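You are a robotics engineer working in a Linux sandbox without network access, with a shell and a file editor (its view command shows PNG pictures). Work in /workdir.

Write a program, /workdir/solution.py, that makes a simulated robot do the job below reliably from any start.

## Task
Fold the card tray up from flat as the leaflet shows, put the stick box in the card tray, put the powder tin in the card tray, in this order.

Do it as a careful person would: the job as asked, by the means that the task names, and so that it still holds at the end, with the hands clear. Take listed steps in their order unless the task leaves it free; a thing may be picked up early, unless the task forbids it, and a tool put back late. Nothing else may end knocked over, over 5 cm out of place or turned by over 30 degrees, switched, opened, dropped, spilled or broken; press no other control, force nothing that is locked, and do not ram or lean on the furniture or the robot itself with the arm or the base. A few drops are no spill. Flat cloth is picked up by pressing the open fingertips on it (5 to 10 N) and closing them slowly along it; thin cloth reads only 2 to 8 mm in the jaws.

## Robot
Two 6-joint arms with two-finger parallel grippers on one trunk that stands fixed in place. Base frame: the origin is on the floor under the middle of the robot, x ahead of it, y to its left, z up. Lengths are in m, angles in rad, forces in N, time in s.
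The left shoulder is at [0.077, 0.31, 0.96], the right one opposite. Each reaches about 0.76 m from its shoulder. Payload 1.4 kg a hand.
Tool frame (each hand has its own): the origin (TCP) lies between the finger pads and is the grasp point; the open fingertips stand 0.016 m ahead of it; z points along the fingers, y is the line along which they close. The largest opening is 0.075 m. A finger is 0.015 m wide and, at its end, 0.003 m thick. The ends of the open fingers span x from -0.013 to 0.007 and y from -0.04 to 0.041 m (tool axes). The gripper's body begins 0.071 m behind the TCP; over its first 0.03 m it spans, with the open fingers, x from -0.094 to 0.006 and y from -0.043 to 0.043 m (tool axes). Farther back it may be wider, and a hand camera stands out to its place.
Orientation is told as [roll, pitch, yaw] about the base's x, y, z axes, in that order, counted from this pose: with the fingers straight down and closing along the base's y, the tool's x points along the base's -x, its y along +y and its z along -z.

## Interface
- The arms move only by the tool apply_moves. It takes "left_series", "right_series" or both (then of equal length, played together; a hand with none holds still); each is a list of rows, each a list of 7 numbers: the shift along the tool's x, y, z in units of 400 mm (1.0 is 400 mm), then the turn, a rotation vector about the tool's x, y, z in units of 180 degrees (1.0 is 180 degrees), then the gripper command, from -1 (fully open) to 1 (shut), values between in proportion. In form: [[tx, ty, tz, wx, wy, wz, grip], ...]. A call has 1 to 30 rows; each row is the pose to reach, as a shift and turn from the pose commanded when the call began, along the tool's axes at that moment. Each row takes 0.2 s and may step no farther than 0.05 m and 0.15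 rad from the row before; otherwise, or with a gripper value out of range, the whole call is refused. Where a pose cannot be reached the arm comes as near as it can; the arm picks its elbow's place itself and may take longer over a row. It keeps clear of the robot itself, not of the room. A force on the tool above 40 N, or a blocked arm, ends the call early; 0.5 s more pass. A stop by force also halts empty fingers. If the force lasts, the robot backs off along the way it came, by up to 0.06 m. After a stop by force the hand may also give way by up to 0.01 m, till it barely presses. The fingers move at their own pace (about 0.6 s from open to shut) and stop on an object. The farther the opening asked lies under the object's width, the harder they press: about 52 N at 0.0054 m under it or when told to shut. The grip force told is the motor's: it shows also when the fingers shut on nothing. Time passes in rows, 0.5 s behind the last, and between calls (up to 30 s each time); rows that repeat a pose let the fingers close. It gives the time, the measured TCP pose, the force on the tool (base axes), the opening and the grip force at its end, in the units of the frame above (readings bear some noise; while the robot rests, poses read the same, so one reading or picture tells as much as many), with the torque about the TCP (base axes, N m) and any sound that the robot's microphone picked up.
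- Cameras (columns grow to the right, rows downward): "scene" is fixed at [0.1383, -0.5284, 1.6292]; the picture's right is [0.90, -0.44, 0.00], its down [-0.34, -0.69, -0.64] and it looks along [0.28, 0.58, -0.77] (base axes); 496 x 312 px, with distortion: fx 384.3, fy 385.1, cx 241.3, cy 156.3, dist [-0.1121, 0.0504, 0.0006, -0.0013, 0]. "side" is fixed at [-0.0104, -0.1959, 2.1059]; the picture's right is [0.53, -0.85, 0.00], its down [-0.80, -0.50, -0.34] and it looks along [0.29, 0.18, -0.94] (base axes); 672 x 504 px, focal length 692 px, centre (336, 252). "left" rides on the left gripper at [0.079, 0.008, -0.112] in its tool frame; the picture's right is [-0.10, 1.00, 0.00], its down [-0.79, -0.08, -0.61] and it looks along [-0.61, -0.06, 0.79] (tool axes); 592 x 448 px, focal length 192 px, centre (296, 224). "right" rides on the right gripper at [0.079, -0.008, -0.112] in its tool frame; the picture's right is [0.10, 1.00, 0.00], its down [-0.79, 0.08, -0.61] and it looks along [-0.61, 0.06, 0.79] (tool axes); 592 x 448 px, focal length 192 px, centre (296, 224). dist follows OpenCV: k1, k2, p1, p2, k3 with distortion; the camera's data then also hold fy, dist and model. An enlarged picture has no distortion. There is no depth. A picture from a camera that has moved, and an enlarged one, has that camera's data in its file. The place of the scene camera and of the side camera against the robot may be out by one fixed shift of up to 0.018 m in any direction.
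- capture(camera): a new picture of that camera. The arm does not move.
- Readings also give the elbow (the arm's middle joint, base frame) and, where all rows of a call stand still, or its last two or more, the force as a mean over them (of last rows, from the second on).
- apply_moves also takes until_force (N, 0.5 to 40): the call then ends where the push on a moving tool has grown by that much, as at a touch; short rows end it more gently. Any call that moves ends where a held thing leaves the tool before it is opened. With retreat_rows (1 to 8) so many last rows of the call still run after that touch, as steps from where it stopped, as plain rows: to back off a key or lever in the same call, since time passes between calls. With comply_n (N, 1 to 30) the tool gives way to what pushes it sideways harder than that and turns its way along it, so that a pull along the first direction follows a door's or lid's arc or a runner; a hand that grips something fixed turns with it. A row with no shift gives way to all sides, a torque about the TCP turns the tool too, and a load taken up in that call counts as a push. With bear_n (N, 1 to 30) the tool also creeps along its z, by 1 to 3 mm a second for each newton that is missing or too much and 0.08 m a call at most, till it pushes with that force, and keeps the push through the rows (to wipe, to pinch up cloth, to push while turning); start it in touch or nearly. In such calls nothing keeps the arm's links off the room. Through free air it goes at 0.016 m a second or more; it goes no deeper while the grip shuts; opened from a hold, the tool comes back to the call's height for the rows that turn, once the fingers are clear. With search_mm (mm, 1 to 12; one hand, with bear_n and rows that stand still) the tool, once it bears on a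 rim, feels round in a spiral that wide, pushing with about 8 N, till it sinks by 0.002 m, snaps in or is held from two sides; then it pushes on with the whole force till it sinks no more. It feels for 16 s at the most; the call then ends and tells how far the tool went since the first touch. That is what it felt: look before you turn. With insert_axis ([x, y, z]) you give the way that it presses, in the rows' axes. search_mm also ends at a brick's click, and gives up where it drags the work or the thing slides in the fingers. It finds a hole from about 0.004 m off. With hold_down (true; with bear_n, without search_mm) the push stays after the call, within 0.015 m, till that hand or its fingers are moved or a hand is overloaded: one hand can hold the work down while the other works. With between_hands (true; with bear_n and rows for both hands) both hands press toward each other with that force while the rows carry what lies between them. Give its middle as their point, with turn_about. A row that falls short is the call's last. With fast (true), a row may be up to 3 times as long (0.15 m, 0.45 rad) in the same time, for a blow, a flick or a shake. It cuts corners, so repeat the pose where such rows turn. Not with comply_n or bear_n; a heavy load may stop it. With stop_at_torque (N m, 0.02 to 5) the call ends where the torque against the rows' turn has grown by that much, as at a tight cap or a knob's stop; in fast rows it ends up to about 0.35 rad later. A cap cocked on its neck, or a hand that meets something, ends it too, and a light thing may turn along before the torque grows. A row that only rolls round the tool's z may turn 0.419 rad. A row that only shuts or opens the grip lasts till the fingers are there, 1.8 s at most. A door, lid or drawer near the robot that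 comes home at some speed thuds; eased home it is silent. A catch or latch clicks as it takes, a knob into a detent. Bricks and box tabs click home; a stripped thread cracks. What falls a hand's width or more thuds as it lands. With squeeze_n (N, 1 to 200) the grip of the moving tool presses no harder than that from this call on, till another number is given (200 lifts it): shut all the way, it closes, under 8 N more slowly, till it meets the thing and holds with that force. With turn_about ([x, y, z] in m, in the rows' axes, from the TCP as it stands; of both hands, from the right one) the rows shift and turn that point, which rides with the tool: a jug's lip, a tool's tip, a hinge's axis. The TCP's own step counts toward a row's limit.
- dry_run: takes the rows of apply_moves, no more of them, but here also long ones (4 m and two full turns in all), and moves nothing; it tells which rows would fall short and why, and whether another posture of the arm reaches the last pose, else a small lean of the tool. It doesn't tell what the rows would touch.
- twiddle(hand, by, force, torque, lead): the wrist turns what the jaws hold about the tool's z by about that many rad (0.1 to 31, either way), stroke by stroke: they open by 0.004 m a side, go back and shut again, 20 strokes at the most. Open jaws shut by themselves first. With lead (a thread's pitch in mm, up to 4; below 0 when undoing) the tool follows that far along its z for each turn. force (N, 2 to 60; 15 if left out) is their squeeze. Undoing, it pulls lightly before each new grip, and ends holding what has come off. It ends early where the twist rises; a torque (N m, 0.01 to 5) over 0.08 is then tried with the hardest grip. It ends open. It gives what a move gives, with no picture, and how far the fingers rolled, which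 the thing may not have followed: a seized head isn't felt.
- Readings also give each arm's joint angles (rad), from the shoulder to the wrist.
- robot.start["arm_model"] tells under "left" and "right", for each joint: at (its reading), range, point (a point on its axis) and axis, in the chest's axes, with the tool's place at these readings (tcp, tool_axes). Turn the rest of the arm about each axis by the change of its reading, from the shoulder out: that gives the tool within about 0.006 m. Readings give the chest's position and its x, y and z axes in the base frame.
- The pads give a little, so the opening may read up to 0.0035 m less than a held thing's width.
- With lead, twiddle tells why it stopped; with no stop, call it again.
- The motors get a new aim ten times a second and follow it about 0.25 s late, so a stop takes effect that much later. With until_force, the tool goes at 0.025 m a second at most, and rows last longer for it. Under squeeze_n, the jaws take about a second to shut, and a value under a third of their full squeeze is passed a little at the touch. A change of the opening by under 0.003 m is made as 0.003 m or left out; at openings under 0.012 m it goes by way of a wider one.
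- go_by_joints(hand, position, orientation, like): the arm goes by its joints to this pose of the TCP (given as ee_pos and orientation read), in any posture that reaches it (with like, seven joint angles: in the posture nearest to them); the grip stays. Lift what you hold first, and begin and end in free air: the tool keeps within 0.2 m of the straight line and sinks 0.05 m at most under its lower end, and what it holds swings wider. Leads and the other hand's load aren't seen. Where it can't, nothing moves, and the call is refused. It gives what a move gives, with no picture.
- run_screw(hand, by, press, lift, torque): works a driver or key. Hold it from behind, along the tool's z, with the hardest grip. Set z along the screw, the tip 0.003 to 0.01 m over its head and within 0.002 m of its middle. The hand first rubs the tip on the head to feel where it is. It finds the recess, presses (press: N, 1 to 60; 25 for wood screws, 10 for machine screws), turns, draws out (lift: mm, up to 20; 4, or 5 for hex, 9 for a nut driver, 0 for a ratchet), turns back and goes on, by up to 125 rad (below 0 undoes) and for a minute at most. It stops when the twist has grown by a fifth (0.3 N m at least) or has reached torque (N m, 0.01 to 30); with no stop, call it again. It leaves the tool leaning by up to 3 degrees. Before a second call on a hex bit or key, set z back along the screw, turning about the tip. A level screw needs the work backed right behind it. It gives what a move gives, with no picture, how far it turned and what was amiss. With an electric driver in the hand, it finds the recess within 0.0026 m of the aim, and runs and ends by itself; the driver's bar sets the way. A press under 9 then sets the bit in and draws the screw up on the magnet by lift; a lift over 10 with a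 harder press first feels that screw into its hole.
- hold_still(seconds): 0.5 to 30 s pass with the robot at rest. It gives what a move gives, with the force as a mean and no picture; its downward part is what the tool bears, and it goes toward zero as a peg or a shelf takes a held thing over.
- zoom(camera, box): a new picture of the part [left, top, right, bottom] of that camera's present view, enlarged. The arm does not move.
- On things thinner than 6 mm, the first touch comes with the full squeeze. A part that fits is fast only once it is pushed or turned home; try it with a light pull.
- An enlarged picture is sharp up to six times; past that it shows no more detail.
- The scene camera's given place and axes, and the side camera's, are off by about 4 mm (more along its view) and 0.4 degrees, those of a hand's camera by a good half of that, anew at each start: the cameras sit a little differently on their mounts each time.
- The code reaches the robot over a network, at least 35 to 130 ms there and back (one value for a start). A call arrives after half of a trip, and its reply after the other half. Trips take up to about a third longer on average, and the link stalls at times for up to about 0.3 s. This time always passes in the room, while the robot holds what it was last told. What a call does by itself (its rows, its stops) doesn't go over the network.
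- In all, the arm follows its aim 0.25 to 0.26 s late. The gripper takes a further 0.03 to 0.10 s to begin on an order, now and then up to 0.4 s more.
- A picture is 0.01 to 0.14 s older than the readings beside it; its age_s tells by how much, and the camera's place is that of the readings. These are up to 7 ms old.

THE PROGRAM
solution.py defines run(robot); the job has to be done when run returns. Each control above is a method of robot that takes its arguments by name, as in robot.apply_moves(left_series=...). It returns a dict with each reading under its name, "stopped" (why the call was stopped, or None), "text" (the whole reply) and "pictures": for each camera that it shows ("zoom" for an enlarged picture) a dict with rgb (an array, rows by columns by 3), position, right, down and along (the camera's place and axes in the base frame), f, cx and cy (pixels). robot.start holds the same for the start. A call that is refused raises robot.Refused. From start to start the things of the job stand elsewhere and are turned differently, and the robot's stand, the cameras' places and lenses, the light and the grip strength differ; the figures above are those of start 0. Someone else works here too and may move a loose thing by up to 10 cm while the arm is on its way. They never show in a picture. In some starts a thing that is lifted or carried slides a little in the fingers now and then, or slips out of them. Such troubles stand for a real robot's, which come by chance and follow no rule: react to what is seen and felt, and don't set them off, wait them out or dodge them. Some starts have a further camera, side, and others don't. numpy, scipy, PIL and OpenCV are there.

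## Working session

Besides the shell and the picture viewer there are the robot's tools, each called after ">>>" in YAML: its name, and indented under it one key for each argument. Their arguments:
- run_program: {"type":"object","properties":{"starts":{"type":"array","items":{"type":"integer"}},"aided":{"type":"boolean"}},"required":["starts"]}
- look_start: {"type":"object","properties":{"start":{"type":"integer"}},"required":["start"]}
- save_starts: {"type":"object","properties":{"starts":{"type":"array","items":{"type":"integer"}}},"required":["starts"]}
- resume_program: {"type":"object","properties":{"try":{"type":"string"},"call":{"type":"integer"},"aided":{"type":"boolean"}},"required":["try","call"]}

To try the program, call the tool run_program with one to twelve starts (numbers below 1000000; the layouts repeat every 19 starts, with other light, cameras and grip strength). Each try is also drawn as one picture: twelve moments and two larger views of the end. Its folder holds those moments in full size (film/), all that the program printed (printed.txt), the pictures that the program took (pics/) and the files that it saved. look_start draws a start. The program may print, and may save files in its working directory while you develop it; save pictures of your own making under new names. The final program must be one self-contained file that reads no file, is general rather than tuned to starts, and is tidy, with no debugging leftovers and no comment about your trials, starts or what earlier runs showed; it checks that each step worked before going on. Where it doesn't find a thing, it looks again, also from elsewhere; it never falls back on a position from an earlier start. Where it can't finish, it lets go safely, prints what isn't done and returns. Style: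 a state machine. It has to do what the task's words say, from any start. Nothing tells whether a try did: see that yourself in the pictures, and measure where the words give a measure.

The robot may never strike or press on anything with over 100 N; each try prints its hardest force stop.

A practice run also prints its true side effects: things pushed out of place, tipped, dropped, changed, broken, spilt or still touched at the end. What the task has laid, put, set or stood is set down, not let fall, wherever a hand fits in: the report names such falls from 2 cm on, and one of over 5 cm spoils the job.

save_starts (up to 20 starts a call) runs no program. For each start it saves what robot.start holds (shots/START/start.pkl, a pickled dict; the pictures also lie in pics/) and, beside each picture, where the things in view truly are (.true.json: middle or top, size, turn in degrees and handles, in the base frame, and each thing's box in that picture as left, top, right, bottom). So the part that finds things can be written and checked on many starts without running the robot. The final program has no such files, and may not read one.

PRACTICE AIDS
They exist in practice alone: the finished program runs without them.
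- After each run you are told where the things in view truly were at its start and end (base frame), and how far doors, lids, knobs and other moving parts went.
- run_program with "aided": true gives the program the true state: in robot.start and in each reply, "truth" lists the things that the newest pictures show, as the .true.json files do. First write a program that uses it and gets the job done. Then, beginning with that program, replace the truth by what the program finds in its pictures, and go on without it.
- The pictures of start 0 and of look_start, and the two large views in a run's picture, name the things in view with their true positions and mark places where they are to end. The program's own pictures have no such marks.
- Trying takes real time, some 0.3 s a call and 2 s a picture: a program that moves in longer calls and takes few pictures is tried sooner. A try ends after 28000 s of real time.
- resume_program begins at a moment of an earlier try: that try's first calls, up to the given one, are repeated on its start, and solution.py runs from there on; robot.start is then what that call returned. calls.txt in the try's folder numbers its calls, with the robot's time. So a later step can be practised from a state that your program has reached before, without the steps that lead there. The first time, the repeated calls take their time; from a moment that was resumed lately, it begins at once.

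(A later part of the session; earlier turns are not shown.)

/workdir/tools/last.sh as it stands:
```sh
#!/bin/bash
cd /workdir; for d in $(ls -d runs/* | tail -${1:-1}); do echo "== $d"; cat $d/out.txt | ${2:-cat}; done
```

>>> run_program:
  starts: [4,5]
  aided: true

```text
start 4: the program ran to its end; ended at 4 s after 3 calls; force stops 0; side effects: none; picture: runs/061_start4/film.png
truly, at the start (base frame, m): card tray middle [0.451, 0.072, 0.751], turned -66.0 degrees; stick box middle [0.415, 0.39, 0.761], turned 8.0 degrees; card tray inside top [0.454, 0.074, 0.753], turned -66.0 degrees; powder tin middle [0.582, -0.193, 0.772], turned 118.0 degrees; card tray left front ear middle [0.309, 0.157, 0.751], turned to 0.0 degrees (shut 90.0, open 0.0); card tray left outer wall middle [0.394, 0.198, 0.751], turned to 0.0 degrees (shut 90.0, open 0.0); card tray left wall top middle [0.381, 0.227, 0.751], turned to 0.0 degrees (shut 90.0, open 0.0); card tray left inner wall middle [0.368, 0.256, 0.751], turned to 0.0 degrees (shut 90.0, open 0.0); card tray front wall middle [0.363, 0.033, 0.751], turned to 0.0 degrees (shut 90.0, open 0.0); card tray left back ear middle [0.482, 0.234, 0.751], turned to 0.0 degrees (shut 90.0, open 0.0); card tray back wall middle [0.538, 0.111, 0.751], turned to 0.0 degrees (shut 90.0, open 0.0); card tray right front ear middle [0.42, -0.089, 0.751], turned to 0.0 degrees (shut 90.0, open 0.0); card tray right outer wall middle [0.507, -0.053, 0.751], turned to 0.0 degrees (shut 90.0, open 0.0); card tray right wall top middle [0.52, -0.083, 0.751], turned to 0.0 degrees (shut 90.0, open 0.0); card tray right back ear middle [0.592, -0.012, 0.751], turned to 0.0 degrees (shut 90.0, open 0.0); card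 tray right inner wall middle [0.533, -0.112, 0.751], turned to 0.0 degrees (shut 90.0, open 0.0)
truly, at the end (base frame, m): card tray middle [0.451, 0.072, 0.751], turned -66.0 degrees; stick box middle [0.415, 0.39, 0.761], turned 8.0 degrees; card tray inside top [0.454, 0.074, 0.753], turned -66.0 degrees; powder tin middle [0.582, -0.193, 0.772], turned 118.0 degrees; card tray left front ear middle [0.309, 0.157, 0.751], turned to 0.0 degrees (shut 90.0, open 0.0); card tray left wall top middle [0.381, 0.227, 0.751], turned to 0.0 degrees (shut 90.0, open 0.0); card tray left outer wall middle [0.394, 0.198, 0.751], turned to 0.0 degrees (shut 90.0, open 0.0); card tray left inner wall middle [0.368, 0.256, 0.751], turned to 0.0 degrees (shut 90.0, open 0.0); card tray right front ear middle [0.42, -0.089, 0.751], turned to 0.0 degrees (shut 90.0, open 0.0); card tray front wall middle [0.363, 0.033, 0.751], turned to 0.0 degrees (shut 90.0, open 0.0); card tray left back ear middle [0.482, 0.234, 0.751], turned to 0.0 degrees (shut 90.0, open 0.0); card tray right outer wall middle [0.507, -0.053, 0.751], turned to 0.0 degrees (shut 90.0, open 0.0); card tray right wall top middle [0.52, -0.083, 0.751], turned to 0.0 degrees (shut 90.0, open 0.0); card tray right inner wall middle [0.533, -0.112, 0.751], turned to 0.0 degrees (shut 90.0, open 0.0); card tray back wall middle [0.538, 0.111, 0.751], turned to 0.0 degrees (shut 90.0, open 0.0); card tray right back ear middle [0.592, -0.012, 0.751], turned to 0.0 degrees (shut 90.0, open 0.0)
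truly, parts that move: card tray left front ear turns from 90 (shut) to 0 (open) degrees: 0 at the start, 0 to 0 on the way, 0 at the end; card tray left outer wall turns from 90 (shut) to 0 (open) degrees: 0 at the start, 0 to 0 on the way, 0 at the end; card tray left wall top turns from 90 (shut) to 0 (open) degrees: 0 at the start, 0 to 0 on the way, 0 at the end; card tray left inner wall turns from 90 (shut) to 0 (open) degrees: 0 at the start, 0 to 0 on the way, 0 at the end; card tray front wall turns from 90 (shut) to 0 (open) degrees: 0 at the start, 0 to 0 on the way, 0 at the end; card tray left back ear turns from 90 (shut) to 0 (open) degrees: 0 at the start, 0 to 0 on the way, 0 at the end; card tray back wall turns from 90 (shut) to 0 (open) degrees: 0 at the start, 0 to 0 on the way, 0 at the end; card tray right front ear turns from 90 (shut) to 0 (open) degrees: 0 at the start, 0 to 0 on the way, 0 at the end

start 5: the program ran to its end; ended at 4 s after 3 calls; force stops 0; side effects: none; picture: runs/061_start5/film.png
truly, at the start (base frame, m): card tray middle [0.373, -0.013, 0.735], turned -64.0 degrees; stick box middle [0.359, 0.296, 0.744], turned 16.0 degrees; card tray inside top [0.376, -0.011, 0.736], turned -64.0 degrees; powder tin middle [0.518, -0.302, 0.755], turned -42.0 degrees; card tray left back ear middle [0.398, 0.15, 0.735], turned to 0.0 degrees (shut 90.0, open 0.0); card tray left wall top middle [0.298, 0.14, 0.735], turned to 0.0 degrees (shut 90.0, open 0.0); card tray left inner wall middle [0.284, 0.169, 0.735], turned to 0.0 degrees (shut 90.0, open 0.0); card tray left outer wall middle [0.312, 0.111, 0.735], turned to 0.0 degrees (shut 90.0, open 0.0); card tray left front ear middle [0.229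, 0.067, 0.735], turned to 0.0 degrees (shut 90.0, open 0.0); card tray back wall middle [0.459, 0.029, 0.735], turned to 0.0 degrees (shut 90.0, open 0.0); card tray front wall middle [0.287, -0.055, 0.735], turned to 0.0 degrees (shut 90.0, open 0.0); leaflet middle [0.664, 0.018, 0.866], turned -78.0 degrees; card tray right back ear middle [0.516, -0.092, 0.735], turned to 0.0 degrees (shut 90.0, open 0.0); card tray right outer wall middle [0.433, -0.136, 0.735], turned to 0.0 degrees (shut 90.0, open 0.0); card tray right front ear middle [0.347, -0.175, 0.735], turned to 0.0 degrees (shut 90.0, open 0.0); card tray right wall top middle [0.447, -0.165, 0.735], turned to 0.0 degrees (shut 90.0, open 0.0)
truly, at the end (base frame, m): card tray middle [0.373, -0.013, 0.735], turned -64.0 degrees; stick box middle [0.359, 0.296, 0.744], turned 16.0 degrees; card tray inside top [0.376, -0.011, 0.736], turned -64.0 degrees; powder tin middle [0.518, -0.302, 0.755], turned -42.0 degrees; card tray left inner wall middle [0.284, 0.169, 0.735], turned to 0.0 degrees (shut 90.0, open 0.0); card tray left wall top middle [0.298, 0.14, 0.735], turned to 0.0 degrees (shut 90.0, open 0.0); card tray right front ear middle [0.347, -0.175, 0.735], turned to 0.0 degrees (shut 90.0, open 0.0); card tray left outer wall middle [0.312, 0.111, 0.735], turned to 0.0 degrees (shut 90.0, open 0.0); card tray left front ear middle [0.229, 0.067, 0.735], turned to 0.0 degrees (shut 90.0, open 0.0); card tray front wall middle [0.287, -0.055, 0.735], turned to 0.0 degrees (shut 90.0, open 0.0); card tray left back ear middle [0.398, 0.15, 0.735], turned to 0.0 degrees (shut 90.0, open 0.0); card tray right outer wall middle [0.433, -0.136, 0.735], turned to 0.0 degrees (shut 90.0, open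 0.0); card tray right wall top middle [0.447, -0.165, 0.735], turned to 0.0 degrees (shut 90.0, open 0.0); card tray right inner wall middle [0.461, -0.194, 0.735], turned to 0.0 degrees (shut 90.0, open 0.0); card tray back wall middle [0.459, 0.029, 0.735], turned to 0.0 degrees (shut 90.0, open 0.0); card tray right back ear middle [0.516, -0.092, 0.735], turned to 0.0 degrees (shut 90.0, open 0.0)
truly, parts that move: card tray left back ear turns from 90 (shut) to 0 (open) degrees: 0 at the start, 0 to 0 on the way, 0 at the end; card tray left wall top turns from 90 (shut) to 0 (open) degrees: 0 at the start, 0 to 0 on the way, 0 at the end; card tray left inner wall turns from 90 (shut) to 0 (open) degrees: 0 at the start, 0 to 0 on the way, 0 at the end; card tray left outer wall turns from 90 (shut) to 0 (open) degrees: 0 at the start, 0 to 0 on the way, 0 at the end; card tray left front ear turns from 90 (shut) to 0 (open) degrees: 0 at the start, 0 to 0 on the way, 0 at the end; card tray back wall turns from 90 (shut) to 0 (open) degrees: 0 at the start, 0 to 0 on the way, 0 at the end; card tray front wall turns from 90 (shut) to 0 (open) degrees: 0 at the start, 0 to 0 on the way, 0 at the end; card tray right back ear turns from 90 (shut) to 0 (open) degrees: 0 at the start, 0 to 0 on the way, 0 at the end
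```

```bash
cd /workdir && tools/last.sh 1 | tail -40; wc -l src/*
```

```text
== runs/061_start5
_name__=name; setattr(cls,name,g)
 ~^^^^^^^^^^^^^^
 File "solution.py", line 1524, in _
 try: old(s,*a)
 ~~~^^^^^^
 File "solution.py", line 1287, in survey
 sights += [eyes.look(hand) for hand in HANDS]
 ~~~~~~~~~^^^^^^
 File "solution.py", line 1503, in <lambda>
 old=getattr(cls,name); g=lambda s,*a,**k:f(old,s,*a,**k); g.__name__=name; setattr(cls,name,g)
 ~^^^^^^^^^^^^^^
 File "solution.py", line 1537, in _
 SPY.looks.append((SPY.n+1,h,snap(J))); r=old(s,h); e=belief_error()
 ~~~~~~~~~~~~^^
 File "solution.py", line 1510, in belief_error
 off=d-getattr(J.arms.robot.r,'d0',d); SPY.r.d0=d-off*.85
 ~^~~~~~~~~~~~~~~~~~~~~~~~~~~~~~~
TypeError: unsupported operand type(s) for -: 'int' and 'function'

END 3 sim 4 real 4 cpu 1
  303 src/a_geom.py
  400 src/c_plan.py
  389 src/d_sight.py
  361 src/e_job.py
  105 src/y_truth.py
 1558 total
```

```bash
cd /workdir && cat src/a_geom.py src/c_plan.py
```

```text
"""Folds the card tray up from flat, then puts the stick box and the powder tin in it.

One hand pins the tray's floor while the other catches a flap by its edge and folds it well past
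square, because the creases spring back. Strokes are written in the tray's frame, in mm: u to the
right along the long walls, v away from the robot, z up from the table.
"""
import itertools
import math
import re
from collections import Counter, namedtuple

import cv2
import numpy as np
from scipy.spatial.distance import cdist
from scipy.spatial.transform import Rotation

LEFT, RIGHT = HANDS = ('left', 'right')
END = {LEFT: -1, RIGHT: 1}
OTHER = {LEFT: RIGHT, RIGHT: LEFT}
U, V, Z = np.eye(3)
DOWN = np.diag([-1.0, 1.0, -1.0])
TIP = np.array([-5.0, 0.0, 16.0])
OPEN = 75.0


class Trouble(Exception):
    """A step went wrong; the hands have to let go and look again."""


def vec(*values):
    return np.array(values, float)


def turn(rotvec):
    return Rotation.from_rotvec(rotvec).as_matrix()


def rotvec(matrix):
    return Rotation.from_matrix(matrix).as_rotvec()


def yawed(degrees):
    return turn(Z * math.radians(degrees))


def apply(matrices, vectors):
    return (matrices @ vectors[..., None])[..., 0]


def unit(vectors):
    return vectors / (np.linalg.norm(vectors, axis=-1, keepdims=True) + 1e-12)


def heading(direction):
    return math.degrees(math.atan2(direction[1], direction[0]))


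def swung(start, toward, degrees):
    """The direction that lies so many degrees from `start` on the way to `toward`."""
    return start * math.cos(math.radians(degrees)) + toward * math.sin(math.radians(degrees))


def stance(web, lean=(0, 0, 0)):
    """Fingers down, their web heading `web` degrees, the wrist tipped along `lean` (degrees)."""
    return turn(np.cross(Z, np.radians(lean))) @ yawed(web) @ DOWN


# ---------------------------------------------------------------------------------- the arms

UPPER_ARM, FOREARM, FOREARM_BEND, WRIST = 0.264, 0.2522, 0.2402, 0.0706
WRIST_TO_TCP = vec(0.0445, 0, 0.1679)
SHOULDER = {LEFT: vec(0.06, 0.3, 0.96), RIGHT: vec(0.06, -0.3, 0.96)}
JOINT_LOW = vec(-2.5, -1.536, 0.45, -1.536, -1.536, -2.059)
JOINT_HIGH = vec(2.5, 2.059, 3.054, 1.536, 1.536, 2.059)
JOINT_STIFFNESS = vec(80, 80, 80, 10, 10, 10)
JOINT_STICKING = np.radians([0.3, 0.85, 0.5, 0.6, 0.55, 0.55])

# Balls that cover a hand: x, y, z and radius in tool mm, and which way each slides as it opens.
FINGER_BALLS = [(x, side * y, z, r, side) for x, y, z, r in (
    (-5, 2, 10, 6), (-10, 4, -8, 11), (-8, 8, -32, 12), (-28, 8, -32, 12),
    (-8, 15, -58, 14), (-50, 12, -56, 14), (-86, 18, -64, 13)) for side in (1, -1)]
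HAND_BALLS = np.array(
    FINGER_BALLS
    + [(x, side * 71, -70, 11, -side) for x in (-19, -52, -85) for side in (1, -1)]
    + [(x, side * 32, -90, 17, 0) for x in (-14, -47, -80) for side in (1, -1)]
    + [(-44.5, 0, -120, 31, 0), (-44.5, 0, -160, 31, 0), (84, 0, -128, 20, 0), (35, 0, -135, 12, 0)], float)
RADII = np.r_[HAND_BALLS[:, 3], 30, 28, 28, 40, 40, 40, 40, 44] / 1000


def joints(hand, pos, rot):
    """Joint angles for TCP poses; a pose out of reach gives angles out of range."""
    w = pos - rot @ WRIST_TO_TCP - SHOULDER[hand]
    base = np.arctan2(w[..., 1], w[..., 0])
    c, s = np.cos(base)[..., None], np.sin(base)[..., None]
    ahead, across = c * rot[..., 0, :] + s * rot[..., 1, :], c * rot[..., 1, :] - s * rot[..., 0, :]
    pitch = np.arctan2(ahead[..., 2], rot[..., 2, 2]) % (2 * math.pi)
    out = np.hypot(w[..., 0], w[..., 1]) - 0.02 - WRIST * np.sin(pitch)
    up = w[..., 2] - WRIST * np.cos(pitch)
    stretch = (out ** 2 + up ** 2 - UPPER_ARM ** 2 - FOREARM ** 2) / (2 * UPPER_ARM * FOREARM)
    bend = np.arccos(np.clip(stretch, -1, 1)) - 3 * np.maximum(stretch - 1, 0)
    lift = np.arctan2(out, up) - np.arctan2(FOREARM * np.sin(bend), UPPER_ARM + FOREARM * np.cos(bend))
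    elbow = bend + FOREARM_BEND
    return np.stack([base, lift, elbow, pitch - lift - elbow, np.arcsin(np.clip(across[..., 2], -1, 1)),
                     np.arctan2(-across[..., 0], across[..., 1])], -1)


def limbs(hand, q):
    """For joint angles: a point on each joint's axis, the axes, and the TCP's pose."""
    q = np.moveaxis(q, -1, 0)[..., None]
    ahead = np.cos(q[0]) * U + np.sin(q[0]) * V
    across = np.cos(q[0]) * V - np.sin(q[0]) * U

    def along(angle):
        return ahead * np.sin(angle) + Z * np.cos(angle)

    pitch = q[1] + q[2] + q[3]
    base = SHOULDER[hand] + 0 * ahead
    shoulder = base + 0.02 * ahead
    elbow = shoulder + UPPER_ARM * along(q[1])
    cuff = elbow + FOREARM * along(q[1] + q[2] - FOREARM_BEND)
    wrist = cuff + WRIST * along(pitch)
    x, z = along(pitch + math.pi / 2), along(pitch) * np.cos(q[4]) + across * np.sin(q[4])
    y = np.cross(z, x)
    rot = np.stack([x * np.cos(q[5]) - y * np.sin(q[5]), x * np.sin(q[5]) + y * np.cos(q[5]), z], -1)
    return (np.stack([base, shoulder, elbow, cuff, wrist, wrist], -2),
            np.stack([Z + 0 * z, across, across, across, -x, -z], -2), wrist + rot @ WRIST_TO_TCP, rot)


def strained(hand, q, wrench):
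    """The angles to ask of the soft joints so that they stand at q while the tool gives that wrench."""
    points, axes, pos, _ = limbs(hand, q)
    torque = apply(np.cross(axes, pos[..., None, :] - points), wrench[..., :3]) + apply(axes, wrench[..., 3:])
    return q + torque / JOINT_STIFFNESS


def joint_room(q):
    return np.minimum(q - JOINT_LOW, JOINT_HIGH - q).min(-1)


def arm_balls(hand, q, opening):
    """Centres of the balls that cover the hand and the forearm."""
    points, axes, pos, rot = limbs(hand, q)
    local = HAND_BALLS[:, :3] + (np.asarray(opening)[..., None] * HAND_BALLS[:, 4] / 2)[..., None] * V
    elbow, cuff, wrist = (points[..., k:k + 1, :] for k in (2, 3, 4))
    motor = cuff + (wrist - cuff) * vec([1.1], [1.05], [0.7]) + axes[..., 4:5, :] * vec([0.044], [0.081], [0.081])
    return np.concatenate([pos[..., None, :] + local @ np.swapaxes(rot, -1, -2) / 1000, motor,
                           elbow + (cuff - elbow) * np.linspace(0.2, 1.08, 5)[:, None]], -2)


def arm_covers(hand, q, opening, margin):
    """Clouds of points round the convex parts of an arm: each finger, the gripper, then the rest."""
    spokes = unit(np.array(list(itertools.product((-1, 0, 1), repeat=3))))
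    clouds = arm_balls(hand, q, opening)[:, None] + (RADII + margin)[:, None, None] * spokes
    parts = np.s_[0:14:2, 1:14:2, 14:26, 26:28, 28:30, 30:33, 33:]
    return [clouds[part].reshape(-1, 3) for part in parts]


def arm_gap(balls, others):
    """Least distance between one arm's balls and any of the other arm's postures."""
    others = others.reshape(-1, 3)
    apart = cdist(balls.reshape(-1, 3), others) - np.resize(RADII, len(others))
    return (apart.min(-1).reshape(balls.shape[:-1]) - RADII).min(-1)


Goal = namedtuple('Goal', 'pos rot opening wrench', defaults=(np.zeros(6),))


class Arms:
    """Moves the hands, aiming past each goal by what the soft, sticky joints will lose."""

    def __init__(self, robot):
        self.robot, self.reading = robot, robot.start
        self.goal, self.sent, self.sticking = {}, {}, {}
        self.clicks = 0
        for hand in HANDS:
            self.settle(hand, Goal(*self.pose(hand), OPEN))

    def call(self, control, **arguments):
        try:
            reply = getattr(self.robot, control)(**arguments)
        except self.robot.Refused as refusal:
            raise Trouble(f'{control} was refused: {refusal}') from None
        if 'left_ee_pos' in reply:
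            self.reading = reply
        self.clicks += str(reply.get('heard')).count('click')
        return reply

    def pose(self, hand):
        rot = Rotation.from_euler('xyz', self.reading[hand + '_orientation']).as_matrix()
        return vec(*self.reading[hand + '_ee_pos']), rot @ DOWN

    def opening(self, hand):
        return min(max(1000 * self.reading[hand + '_grip_width'], 0), OPEN)

    def settle(self, hand, goal):
        self.goal[hand] = self.sent[hand] = goal
        self.sticking[hand] = np.zeros(6)

    @staticmethod
    def line(a, b, pace):
        """Rows from one goal straight to the next, `pace` mm apart at most."""
        spin = rotvec(a.rot.T @ b.rot)
        count = math.ceil(max(1, 1000 * np.linalg.norm(b.pos - a.pos) / pace,
                              np.linalg.norm(spin) / min(0.14, pace / 90) + np.linalg.norm((b.wrench - a.wrench)[:3]) / 3))
        return [Goal(a.pos + (b.pos - a.pos) * k, a.rot @ turn(spin * k), b.opening,
                     a.wrench + (b.wrench - a.wrench) * k) for k in np.arange(1, count + 1) / count]

    def aim(self, hand, goal):
        before, q = (joints(hand, g.pos, g.rot) for g in (self.goal[hand], goal))
        self.goal[hand] = goal
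        self.sticking[hand] = np.clip(self.sticking[hand] + (q - before) / 0.004, -1, 1)
        q = strained(hand, q, goal.wrench) + self.sticking[hand] * JOINT_STICKING
        return Goal(*limbs(hand, np.clip(q, JOINT_LOW, JOINT_HIGH))[2:], goal.opening)

    def play(self, hand, rows, **options):
        path = [self.sent[hand]]
        for goal in rows:
            path += self.line(path[-1], self.aim(hand, goal), 45)
        for first in range(1, len(path), 30):
            start, aims = path[first - 1], path[first:first + 30]
            series = [np.r_[start.rot.T @ (g.pos - start.pos) / 0.4, rotvec(start.rot.T @ g.rot) / math.pi,
                            1 - 2 * g.opening / OPEN].tolist() for g in aims]
            reply = self.call('apply_moves', **{hand + '_series': series}, **options)
            self.sent[hand] = aims[-1]
            misses = re.findall(r'short by ([\d.]+) m and ([\d.]+) rad', reply['text'])
            if reply['stopped'] or any(float(shift) > 0.006 or float(spin) > 0.12 for shift, spin in misses):
                for each in HANDS:
                    self.settle(each, Goal(*self.pose(each), self.opening(each) * (self.sent[each].opening > 0)))
                raise Trouble(f'the {hand} arm stopped short: {reply["stopped"] or "out of reach"}')

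    def nudge(self, hand, shift=0 * Z, opening=None, pace=15):
        """Stops pushing and moves by `shift` mm."""
        goal = self.goal[hand]
        to = Goal(goal.pos + shift / 1000, goal.rot, goal.opening if opening is None else opening)
        self.play(hand, self.line(goal, to, pace))

    def anchor(self, hand):
        """Rows are relative to a command that stops and releases can shift; this sets it again."""
        pos, rot = self.sent[hand][:2]
        self.call('go_by_joints', hand=hand, position=pos.tolist(), like=self.reading[hand + '_joint angles'],
                  orientation=Rotation.from_matrix(rot @ DOWN).as_euler('xyz').tolist())

    def holds(self, hand):
        return self.goal[hand].opening == 0 and self.opening(hand) > 0.8


# ---------------------------------------------------------------------------------- the tray

CARD = 3.0
FLOOR_U, FLOOR_V, EAR_U = 108.3, 66.4, 104.8
WALL, OUTER, TOP, INNER = 58.7, 58.05, 6.7, 57.25
FLAP = OUTER + TOP + INNER
EAR_OUTLINE = ((0, 3.9), (0, 56.9), (38.8, 54.2), (63.4, 41.1), (63.4, 7.6), (59.7, 3.9))
HINGES = ([('wall', sv) for sv in (-1, 1)] + [('ear', su, sv) for su in (-1, 1) for sv in (-1, 1)]
          + [(name, su) for su in (-1, 1) for name in ('outer', 'top', 'inner')])

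Frame = namedtuple('Frame', 'pos rot')
Block = namedtuple('Block', 'pos rot half')
Panel = namedtuple('Panel', 'corners axes')


def panels(folds):
    """The blank's panels, in the tray's frame and in metres, for fold angles in degrees."""
    found = {}

    def add(name, origin, flat, up, angle, hinge, outline):
        axes = np.array([swung(flat, up, angle), hinge, swung(flat, up, angle + 90)]).T
        found[name] = Panel((origin + Z * CARD / 2 + np.array(outline) @ axes[:, :2].T) / 1000, axes)

    def strip(length, root, end):
        return (0, root), (length, end), (length, -end), (0, -root)

    add(('floor',), -U * FLOOR_U, U, Z, 0, V, strip(2 * FLOOR_U, FLOOR_V, FLOOR_V))
    for sv in (-1, 1):
        rise, inward = (swung(sv * V, Z, folds['wall', sv] + more) for more in (0, 90))
        add(('wall', sv), sv * V * FLOOR_V, sv * V, Z, folds['wall', sv], U, strip(WALL, 106.2, 106.2))
        for su in (-1, 1):
            root = vec(su * EAR_U, sv * FLOOR_V, 0)
            add(('ear', su, sv), root, su * U, inward, folds['ear', su, sv], rise, EAR_OUTLINE)
    for su in (-1, 1):
        origin, angle = su * U * FLOOR_U, 0
        for name, length, root, end in (('outer', OUTER, 68, 68), ('top', TOP, 64.3, 64), ('inner', INNER, 64, 61.3)):
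            angle += folds[name, su]
            add((name, su), origin, su * U, Z, angle, V, strip(length, root, end))
            origin = origin + swung(su * U, Z, angle) * length
    return found


def panel_blocks(tray, folds):
    """Blocks, in the base frame, round the panels that stand off the table."""
    blocks = {}
    for name, (corners, axes) in panels(folds).items():
        if corners[:, 2].max() > 0.01:
            low, high = (corners @ axes).min(0), (corners @ axes).max(0)
            blocks[name] = Block(tray.pos + tray.rot @ axes @ (low + high) / 2, tray.rot @ axes, (high - low) / 2)
    return blocks


def block_gap(points, block):
    outside = np.abs((points - block.pos) @ block.rot) - block.half
    return np.linalg.norm(np.maximum(outside, 0), axis=-1) + np.minimum(outside.max(-1), 0)


# ---------------------------------------------------------------------------------- strokes

# `point` (tool mm) goes to `at` (tray mm) at `pace` mm a row, pushes with `force`, then waits.
Way = namedtuple('Way', 'at stance opening point force pace wait', defaults=(TIP, 0 * Z, 20, 0))
Stroke = namedtuple('Stroke', 'cost hand ways')
Plan = namedtuple('Plan', 'score room hand ways pin')
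NO_ERROR = Frame(0 * Z, np.eye(3))
FINGER_FLEX = 0.8
PIN_FORCE = 20
CARD_FRICTION = 0.4
ROOMY = 20
TRUNK = Block(0.835 * Z, np.eye(3), vec(0.158, 1, 0.028)), Block(1.1 * Z, np.eye(3), vec(0.125, 1, 0.25))
# Points on the two edges of the shut fingers, from their tip.
BLADE = np.array([(x, side * (3 + up / 10 + up ** 2 / 330), -up) for up in range(0, 50, 4)
                  for x in (7 + up / 18, -8 - up * 0.95) for side in (1, -1)])


def goal_of(tray, way, error=NO_ERROR):
    """The pose to ask of a hand whose fingertips lie off their reading by `error`."""
    rot, force = error.rot.T @ tray.rot @ way.stance, way.force @ tray.rot.T
    flex = FINGER_FLEX * (force - rot[..., 2] * (force * rot[..., 2]).sum(-1, keepdims=True))
    tips = (way.at + apply(way.stance, TIP - way.point)) @ tray.rot.T + flex
    return Goal(tray.pos - error.pos + (tips - rot @ TIP) / 1000, rot, way.opening,
                np.concatenate([force, np.cross(apply(rot, way.point) / 1000, force)], -1))


def stacked(ways):
    return Way(*map(np.array, zip(*ways)))


def fingertip(hold, toward, opening):
    """The tip's gripping edge on the finger that lies to that side."""
    return TIP + V * np.sign(hold[:, 1] @ toward) * opening / 2
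< truncated lines 337-449 >
...(out, Z, outer + bend) + off * swung(out, Z, outer + bend - 90))


def raise_strokes(su):
    """Scoops an end flap up, stands it against the long walls and breaks its upper crease."""
    out = su * U
    for lean, (cost, upright) in itertools.product((25, 15), end_stances(su, 0)):
        def push(at, force=0, wait=0, lean=lean):
            hold = turn(su * V * math.radians(lean)) @ upright
            return Way(at, hold, OPEN, fingertip(hold, out, OPEN), -out * force, 8 if force else 15, wait)

        def under(angle, bite, clear=0):
            return out * (FLOOR_U + clear) + FLAP * swung(out, Z, angle) - bite * swung(Z, out, lean)

        ways = [push(under(14, 26, 22) + 80 * Z), push(under(14, 26, 22) + 6 * Z), push(under(14, 26), 1.5)]
        ways += [push(under(angle, bite), 1.5) for angle, bite in ((28, 24), (45, 22), (60, 24), (75, 28))]
        ways += [push(on_flap(su, 88, 12, 25, 2), 2, lean=10), push(on_flap(su, 90, 35, 25, 2), 4, lean=5),
                 push(on_flap(su, 90, 60, 30, 2), 3, 12, 5), push(on_flap(su, 70, 45, 30, 2), lean=5),
                 push(on_flap(su, 50, 30, 30, 12), lean=5), push(on_flap(su, 50, 30, 30, 12) + 50 * Z, lean=5)]
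        yield Stroke(cost + (25 - lean) / 2, LEFT if su < 0 else RIGHT, ways)


def roll_strokes(su, folds):
    """Rolls the inner wall over with one finger, then pinches the double wall till its tabs take."""
    out, outer, bend = su * U, folds['outer', su], folds['top', su] + folds['inner', su]
    for cost, upright in end_stances(su, 0):
        def press(outer, bend, off=2, shift=0 * Z, down=0, opening=66, pace=6, along=40, push=0):
            hold = turn(su * V * math.radians(np.clip(115 - outer - bend, 0, 15))) @ upright
            return Way(on_flap(su, outer, bend, along, off) + shift, hold, opening, fingertip(hold, -out, opening),
                       -down * Z - push * out, pace)

        overhang = max(0, (INNER - 28) * math.cos(math.radians(outer + bend)))
        ways = [press(outer, bend, 2, (overhang + clear) * out + up * Z, pace=15, along=28)
                for clear, up in ((24, 55), (24, 0), (3, 0))]
        for slope, along in ((100, 28), (130, 30), (155, 34), (175, 38)):
            risen = min(outer + 0.48 * (slope - outer - bend), 86)
            ways += [press(risen, slope - risen, down=1, along=along, push=1)] * (slope > outer + bend)
        ways += [press(86, 112, down=4), press(86, 126, down=4, opening=56)]
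        ways += [press(87, 137, 1, down=3, opening=44, pace=4), press(88, 146, 1, down=3, opening=38, pace=4)]
        ways.append(Way(out * (FLOOR_U - 3.3) + Z * 19, upright, 0, pace=8, wait=3))
        yield Stroke(cost, LEFT if su < 0 else RIGHT, ways)


def seat_strokes(su):
    """Presses on a double wall's ridge with both fingertips, which drives its tabs home."""
    hand = LEFT if su < 0 else RIGHT
    for side in (0, 12):
        ridge = Way(vec(su * 104, 0, 62), stance(90 + 90 * su, su * side * U), 40, pace=2)
        above, near = (ridge._replace(at=ridge.at + up * Z, pace=15) for up in (40, 10))
        yield Stroke(side / 3, hand, [above, near, ridge, ridge._replace(force=-26 * Z, wait=6), ridge, above])


def carry_strokes(name, start, end):
    """Takes the box or the tin from one frame to another: four ways to pick it up, four to set it down."""
    headings = range(0, 360, 180 if name == BOX else 30)
    askew = itertools.product((0, -20, 20, -40, 40), (0, -15, 15)) if name == BOX else [(0, 0)]
    for hand, web, pitch, (skew, roll) in itertools.product(HANDS, headings, (0, -15, 15, -30, -45), askew):
        pitched = turn(V * math.radians(pitch))
        hold = start.rot @ yawed(web + skew) @ turn(U * math.radians(roll)) @ pitched @ DOWN
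        point = TIP - (7 if name == BOX else 14) * Z
        middle, loose = Z * (SIZES[name][2] / 2 + 1 + abs(roll) / 4), SIZES[name][1] + 16
        ways = [Way(start.pos + middle + up * Z, hold, opening, point, pace=pace, wait=wait)
                for up, opening, pace, wait in ((75, OPEN, 20, 0), (0, OPEN, 8, 0.5), (0, 0, 8, 1), (95, 0, 10, 0))]
        for end_web in headings[::1 if name == BOX else 3]:
            hold, down = end.rot @ yawed(end_web) @ pitched @ DOWN, end.pos + middle
            yield Stroke(abs(pitch) / 5 + abs(skew) / 4 + abs(roll) / 2, hand, ways + [
                Way(down + 95 * Z, hold, 0, point), Way(down + 12 * Z, hold, 0, point, pace=10),
                Way(down, hold, 0, point, -2 * Z, 2), Way(down, hold, loose, point, wait=1),
                Way(down + 95 * Z, hold, loose, point, pace=10)])


def pin_ways(across):
    """The ways to pin the card, on lines along the tray that lie at these v."""
    leans = [0 * U] + [tip * swung(U, V, toward) for tip in (14, 28, 40) for toward in range(-210, 31, 30)]
    ways = []
    for web, lean, opening in itertools.product(range(-30, 211, 30), leans, (0, 40)):
        hold = stance(web, lean)
        if opening == 0 or abs(hold[2, 1]) > 0.3:
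            point = fingertip(hold, -Z, opening)
            ways += [Way(vec(u, v, 2), hold, opening, point, -PIN_FORCE * Z)
                     for u in (-80, -50, -20, 0, 20, 50, 80) for v in across]
    return stacked(ways)


def wall_grips(sv, angle=86):
    """The ways to hold a long wall a little short of upright, pressing the tray down by it."""
    ways = []
    for web, side, u in itertools.product((-1, 1), (-25, -12, 0, 12), (-90, -80, -70, -50, -20, 10, 40)):
        hold = turn(U * sv * math.radians(angle - 90)) @ stance(90 - 90 * web, web * side * U)
        ways.append(Way(vec(web * u, sv * FLOOR_V, 0) + 30 * swung(sv * V, Z, angle), hold, 0, TIP, -14 * Z))
    return ways


WALL_GRIPS = {sv: stacked(wall_grips(sv)) for sv in (-1, 1)}
TRAY_GRIPS = stacked(wall_grips(-1, 90) + wall_grips(1, 90))
FLOOR_PINS = pin_ways((-40, -20, 0, 20))
WALL_PINS = {sv: pin_ways([sv * (FLOOR_V + 25)]) for sv in (-1, 1)}


def same_hold(pins, pin):
    return (abs(pins.at - pin.at) < 4).all(-1) & (abs(pins.stance - pin.stance) < 0.1).all((-1, -2)) & (pins.opening == pin.opening)


def hardest_push(ways):
    return max(ways, key=lambda way: np.linalg.norm(way.force[:2]))


def pin_grip(pins, ways):
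    """For each pin, in hundredths, how much of the tray's friction on the table the stroke leaves."""
    push = hardest_push(ways)
    spread = np.hypot(FLOOR_U, FLOOR_V) - (pins.at[:, 0] / 13) ** 2
    twist = np.cross(push.at - pins.at, push.force)[:, 2] / spread
    return 100 - 100 * np.hypot(twist, np.linalg.norm(push.force[:2]) / 3) / (CARD_FRICTION * PIN_FORCE)


def own_room(q, balls):
    """How far, in mm, an arm is from the trunk and its limits; a joint's degree counts as two."""
    trunk = (np.minimum(*(block_gap(balls, block) for block in TRUNK)) - RADII)[..., :len(HAND_BALLS)].min(-1)
    return np.minimum(1000 * trunk, 2 * np.degrees(joint_room(q)))


def between(start, end, share):
    return Frame(start.pos + (end.pos - start.pos) * share, start.rot @ turn(rotvec(start.rot.T @ end.rot) * share))


def footprint(name, place):
    return place.pos[..., None, :] + TOPS[name].points * (1, 1, 0) @ place.rot.T / 1000


class World:
    """What is known of the tray and of what stands round it."""

    def __init__(self):
        self.tray = self.bench = None
        self.folds = dict.fromkeys(HINGES, 0.0)
        self.things, self.rims = {}, []

    def on_table(self, points):
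        """How far inside the table's edges these points are."""
        return np.min([1 + 0 * points[..., 0]] + [(rim.pos - points) @ rim.rot[:, 1] for rim in self.rims], 0)

    def before_leaflet(self, points):
        leaflet = self.things[LEAFLET]
        return block_gap(points, Block(leaflet.pos + 0.3 * leaflet.rot[:, 1], leaflet.rot, leaflet.half + 0.3 * V))

    def in_tray(self, place):
        """A place on the table, in the tray's frame."""
        return Frame((place.pos - self.tray.pos) @ self.tray.rot * (1000, 1000, 0), self.tray.rot.T @ place.rot)

    def packed(self, name):
        corners = (footprint(name, self.things[name]) - self.tray.pos) @ self.tray.rot
        return (abs(corners[:, :2]) < (0.105, 0.07)).all()

    def off_bench(self):
        """How far, in mm, the tray's ends are from where it is best worked on."""
        return 1000 * max(math.dist(*(f.pos + 0.15 * su * f.rot[:, 0] for f in (self.tray, self.bench))) for su in (-1, 1))

    def out_of_the_way(self, points, bench):
        """The gap from these points to the blank on its way to the bench, and to the fingers at its ends."""
        blocks = [Block(*between(self.tray, bench, share), half) for share in (0.35, 0.7, 1)
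                  for half in (vec(0.234, 0.066, 1), vec(0.162, 0.122, 1))]
        blocks.append(Block(bench.pos + 0.02 * bench.rot[:, 1], bench.rot, vec(0.28, 0.04, 1)))
        return np.min([block_gap(points, block) for block in blocks], (0, -1))

    def choose_bench(self):
        """The place for folding: square before the robot, on the table, and clear of other things."""
        def cost(bench):
            def ring(u, v):
                return bench.pos + grid(0 * Z, 1, 1, 1, 0) * (u, v, 0) @ bench.rot.T

            reach = max(math.dist(SHOULDER[hand][:2], (bench.pos + bench.rot @ (0.08 * END[hand], 0.066, 0))[:2]) for hand in HANDS)
            awkward = np.r_[(bench.pos[:2] - (0.385, 0)) / (0.035, 0.05), heading(bench.rot[:, 1]) / 12,
                            np.minimum([(0.515 - reach) / 0.006, self.on_table(ring(0.11, 0.085)).min() / 0.015,
                                        (self.before_leaflet(ring(0.16, 0.125)).min() - 0.03) / 0.006], 0)]
            return awkward @ awkward + 2 * len(self.in_the_way(bench, 0.012))

        places = grid(vec(0.41, 0, self.tray.pos[2]), 0.015, 0.09, 0.12, 0)
        benches = sorted((Frame(pos, yawed(yaw)) for pos in places for yaw in range(-114, -65, 6)), key=cost)
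        self.bench = next((bench for bench in benches[:40]
                           if all(self.free_place(name, bench)[0] > 0.01 for name in self.in_the_way(bench))), benches[0])

    def in_the_way(self, bench, gap=0.004):
        return [name for name in SIZES if self.out_of_the_way(footprint(name, self.things[name]), bench) < gap]

    def free_place(self, name, bench):
        """The room at the nearest place on the table where this thing is out of the way, and that place."""
        thing, other = self.things[name], self.things[TIN if name == BOX else BOX]
        places, found = grid(thing.pos, 0.01, 0.35, 0.2, 0), []
        for yaw in range(-90, 90, 15) if name == BOX else [0]:
            points = footprint(name, Frame(places, yawed(yaw) @ thing.rot))
            room = np.min([self.out_of_the_way(points, bench), self.on_table(points).min(-1) - 0.005,
                           block_gap(points, Block(*self.tray, vec(0.234, 0.125, 1))).min(-1) + 0.01,
                           self.before_leaflet(points).min(-1) - 0.03, block_gap(points, other).min(-1) - 0.03,
                           places[:, 0] - 0.25, 0.62 - places[:, 0]], 0)
            scores = np.minimum(room, 0.03) - np.linalg.norm(places - thing.pos, axis=1) / 30 - abs(yaw) / 30000
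            found.append((scores.max(), Frame(places[scores.argmax()], yawed(yaw) @ thing.rot)))
        return max(found, key=lambda entry: entry[0])

    def postures(self, hand, ways, obstacles):
        """The room that the arm has at each way, and its balls there, as it stands and as it is aimed."""
        goal = goal_of(self.tray, ways)
        q = joints(hand, goal.pos, goal.rot)
        q = np.stack([q, strained(hand, q, goal.wrench)])
        balls = arm_balls(hand, q, goal.opening)
        return np.minimum(self.room(q[0], balls[0], obstacles), own_room(q[1], balls[1])), balls

    def obstacles(self, touched=()):
        """Blocks to keep clear of, each with the first ball that has to, and a gap that it is let off."""
        blocks = self.things | panel_blocks(self.tray, self.folds)
        return [(block, len(FINGER_BALLS) * (name in touched), 0.01 * (name in self.folds)) for name, block in blocks.items()]

    def room(self, q, balls, obstacles):
        """How freely an arm stands, in mm."""
        gaps = [(balls[..., 2] - RADII - self.tray.pos[2])[..., 8:]]
        gaps += [(block_gap(balls, block) - RADII + slack)[..., first:] for block, first, slack in obstacles]
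        return np.minimum(1000 * np.concatenate(gaps, -1).min(-1), own_room(q, balls))

    def plan(self, strokes, pins=None, swept=(), touched=HINGES, held=None):
        """The stroke, and the place for the other hand to pin the tray, that leave most room."""
        ranked, obstacles = [], self.obstacles(touched)
        for cost, hand, ways in strokes:
            room, balls = self.postures(hand, stacked(ways), obstacles)
            pressed = [self.tray.pos + self.tray.rot @ way.at / 1000 for way in ways if way.at[2] < 0]
            ranked.append((min(room.min(), ROOMY, *(1000 * self.on_table(point) for point in pressed)), cost, hand, ways, balls))
        ranked.sort(key=lambda entry: entry[1] - entry[0])
        if pins is None:
            room, cost, hand, ways, _ = ranked[0]
            return Plan(room - cost, room, hand, ways, None)
        best, known = Plan(-math.inf, None, None, None, None), {}
        pins = pins._replace(force=pins.force - hardest_push(ways).force * vec(1, 1, 0) / 2)
        costs = 8 * np.linalg.norm(pins.stance[:, :2, 2], axis=1) + np.abs(pins.at - pins.at.mean(0)) @ vec(0.025, 0.07, 0)
        costs -= 8 * same_hold(pins, held) if held else 0
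        obstacles = self.obstacles(HINGES[:2] if pins.at[0, 2] > 20 else ()) + [(block, 0, 0.01) for block in swept]
        for room, cost, hand, ways, balls in ranked[:12]:
            if room - cost - costs.min() <= best.score:
                break
            if hand not in known:
                known[hand] = self.postures(OTHER[hand], pins, obstacles)
            free, pinning = known[hand]
            nearest = balls[1, np.argmax(END[hand] * balls[1, :, :len(HAND_BALLS), 1].mean(-1))]
            free = np.min([np.minimum(free, room), pin_grip(pins, ways) / 2, 1000 * arm_gap(pinning[0], nearest),
                           END[hand] * (hardest_push(ways).at[0] - pins.at[:, 0]),
                           1000 * self.on_table(self.tray.pos + pins.at @ self.tray.rot.T / 1000)], 0)
            order = np.argsort(costs - free)
            for some in np.array_split(order, len(order) // 40)[:40]:
                if free[some[0]] - costs[some[0]] - cost <= best.score:
                    break
                rooms = np.minimum(free[some], 1000 * arm_gap(pinning[:, some], balls).min(0))
                pick = np.argmax(rooms - costs[some])
                if rooms[pick] - costs[some[pick]] - cost > best.score:
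                    pin = Way(*(field[some[pick]] for field in pins))
                    best = Plan(rooms[pick] - costs[some[pick]] - cost, rooms[pick], hand, ways, pin)
        return best
```

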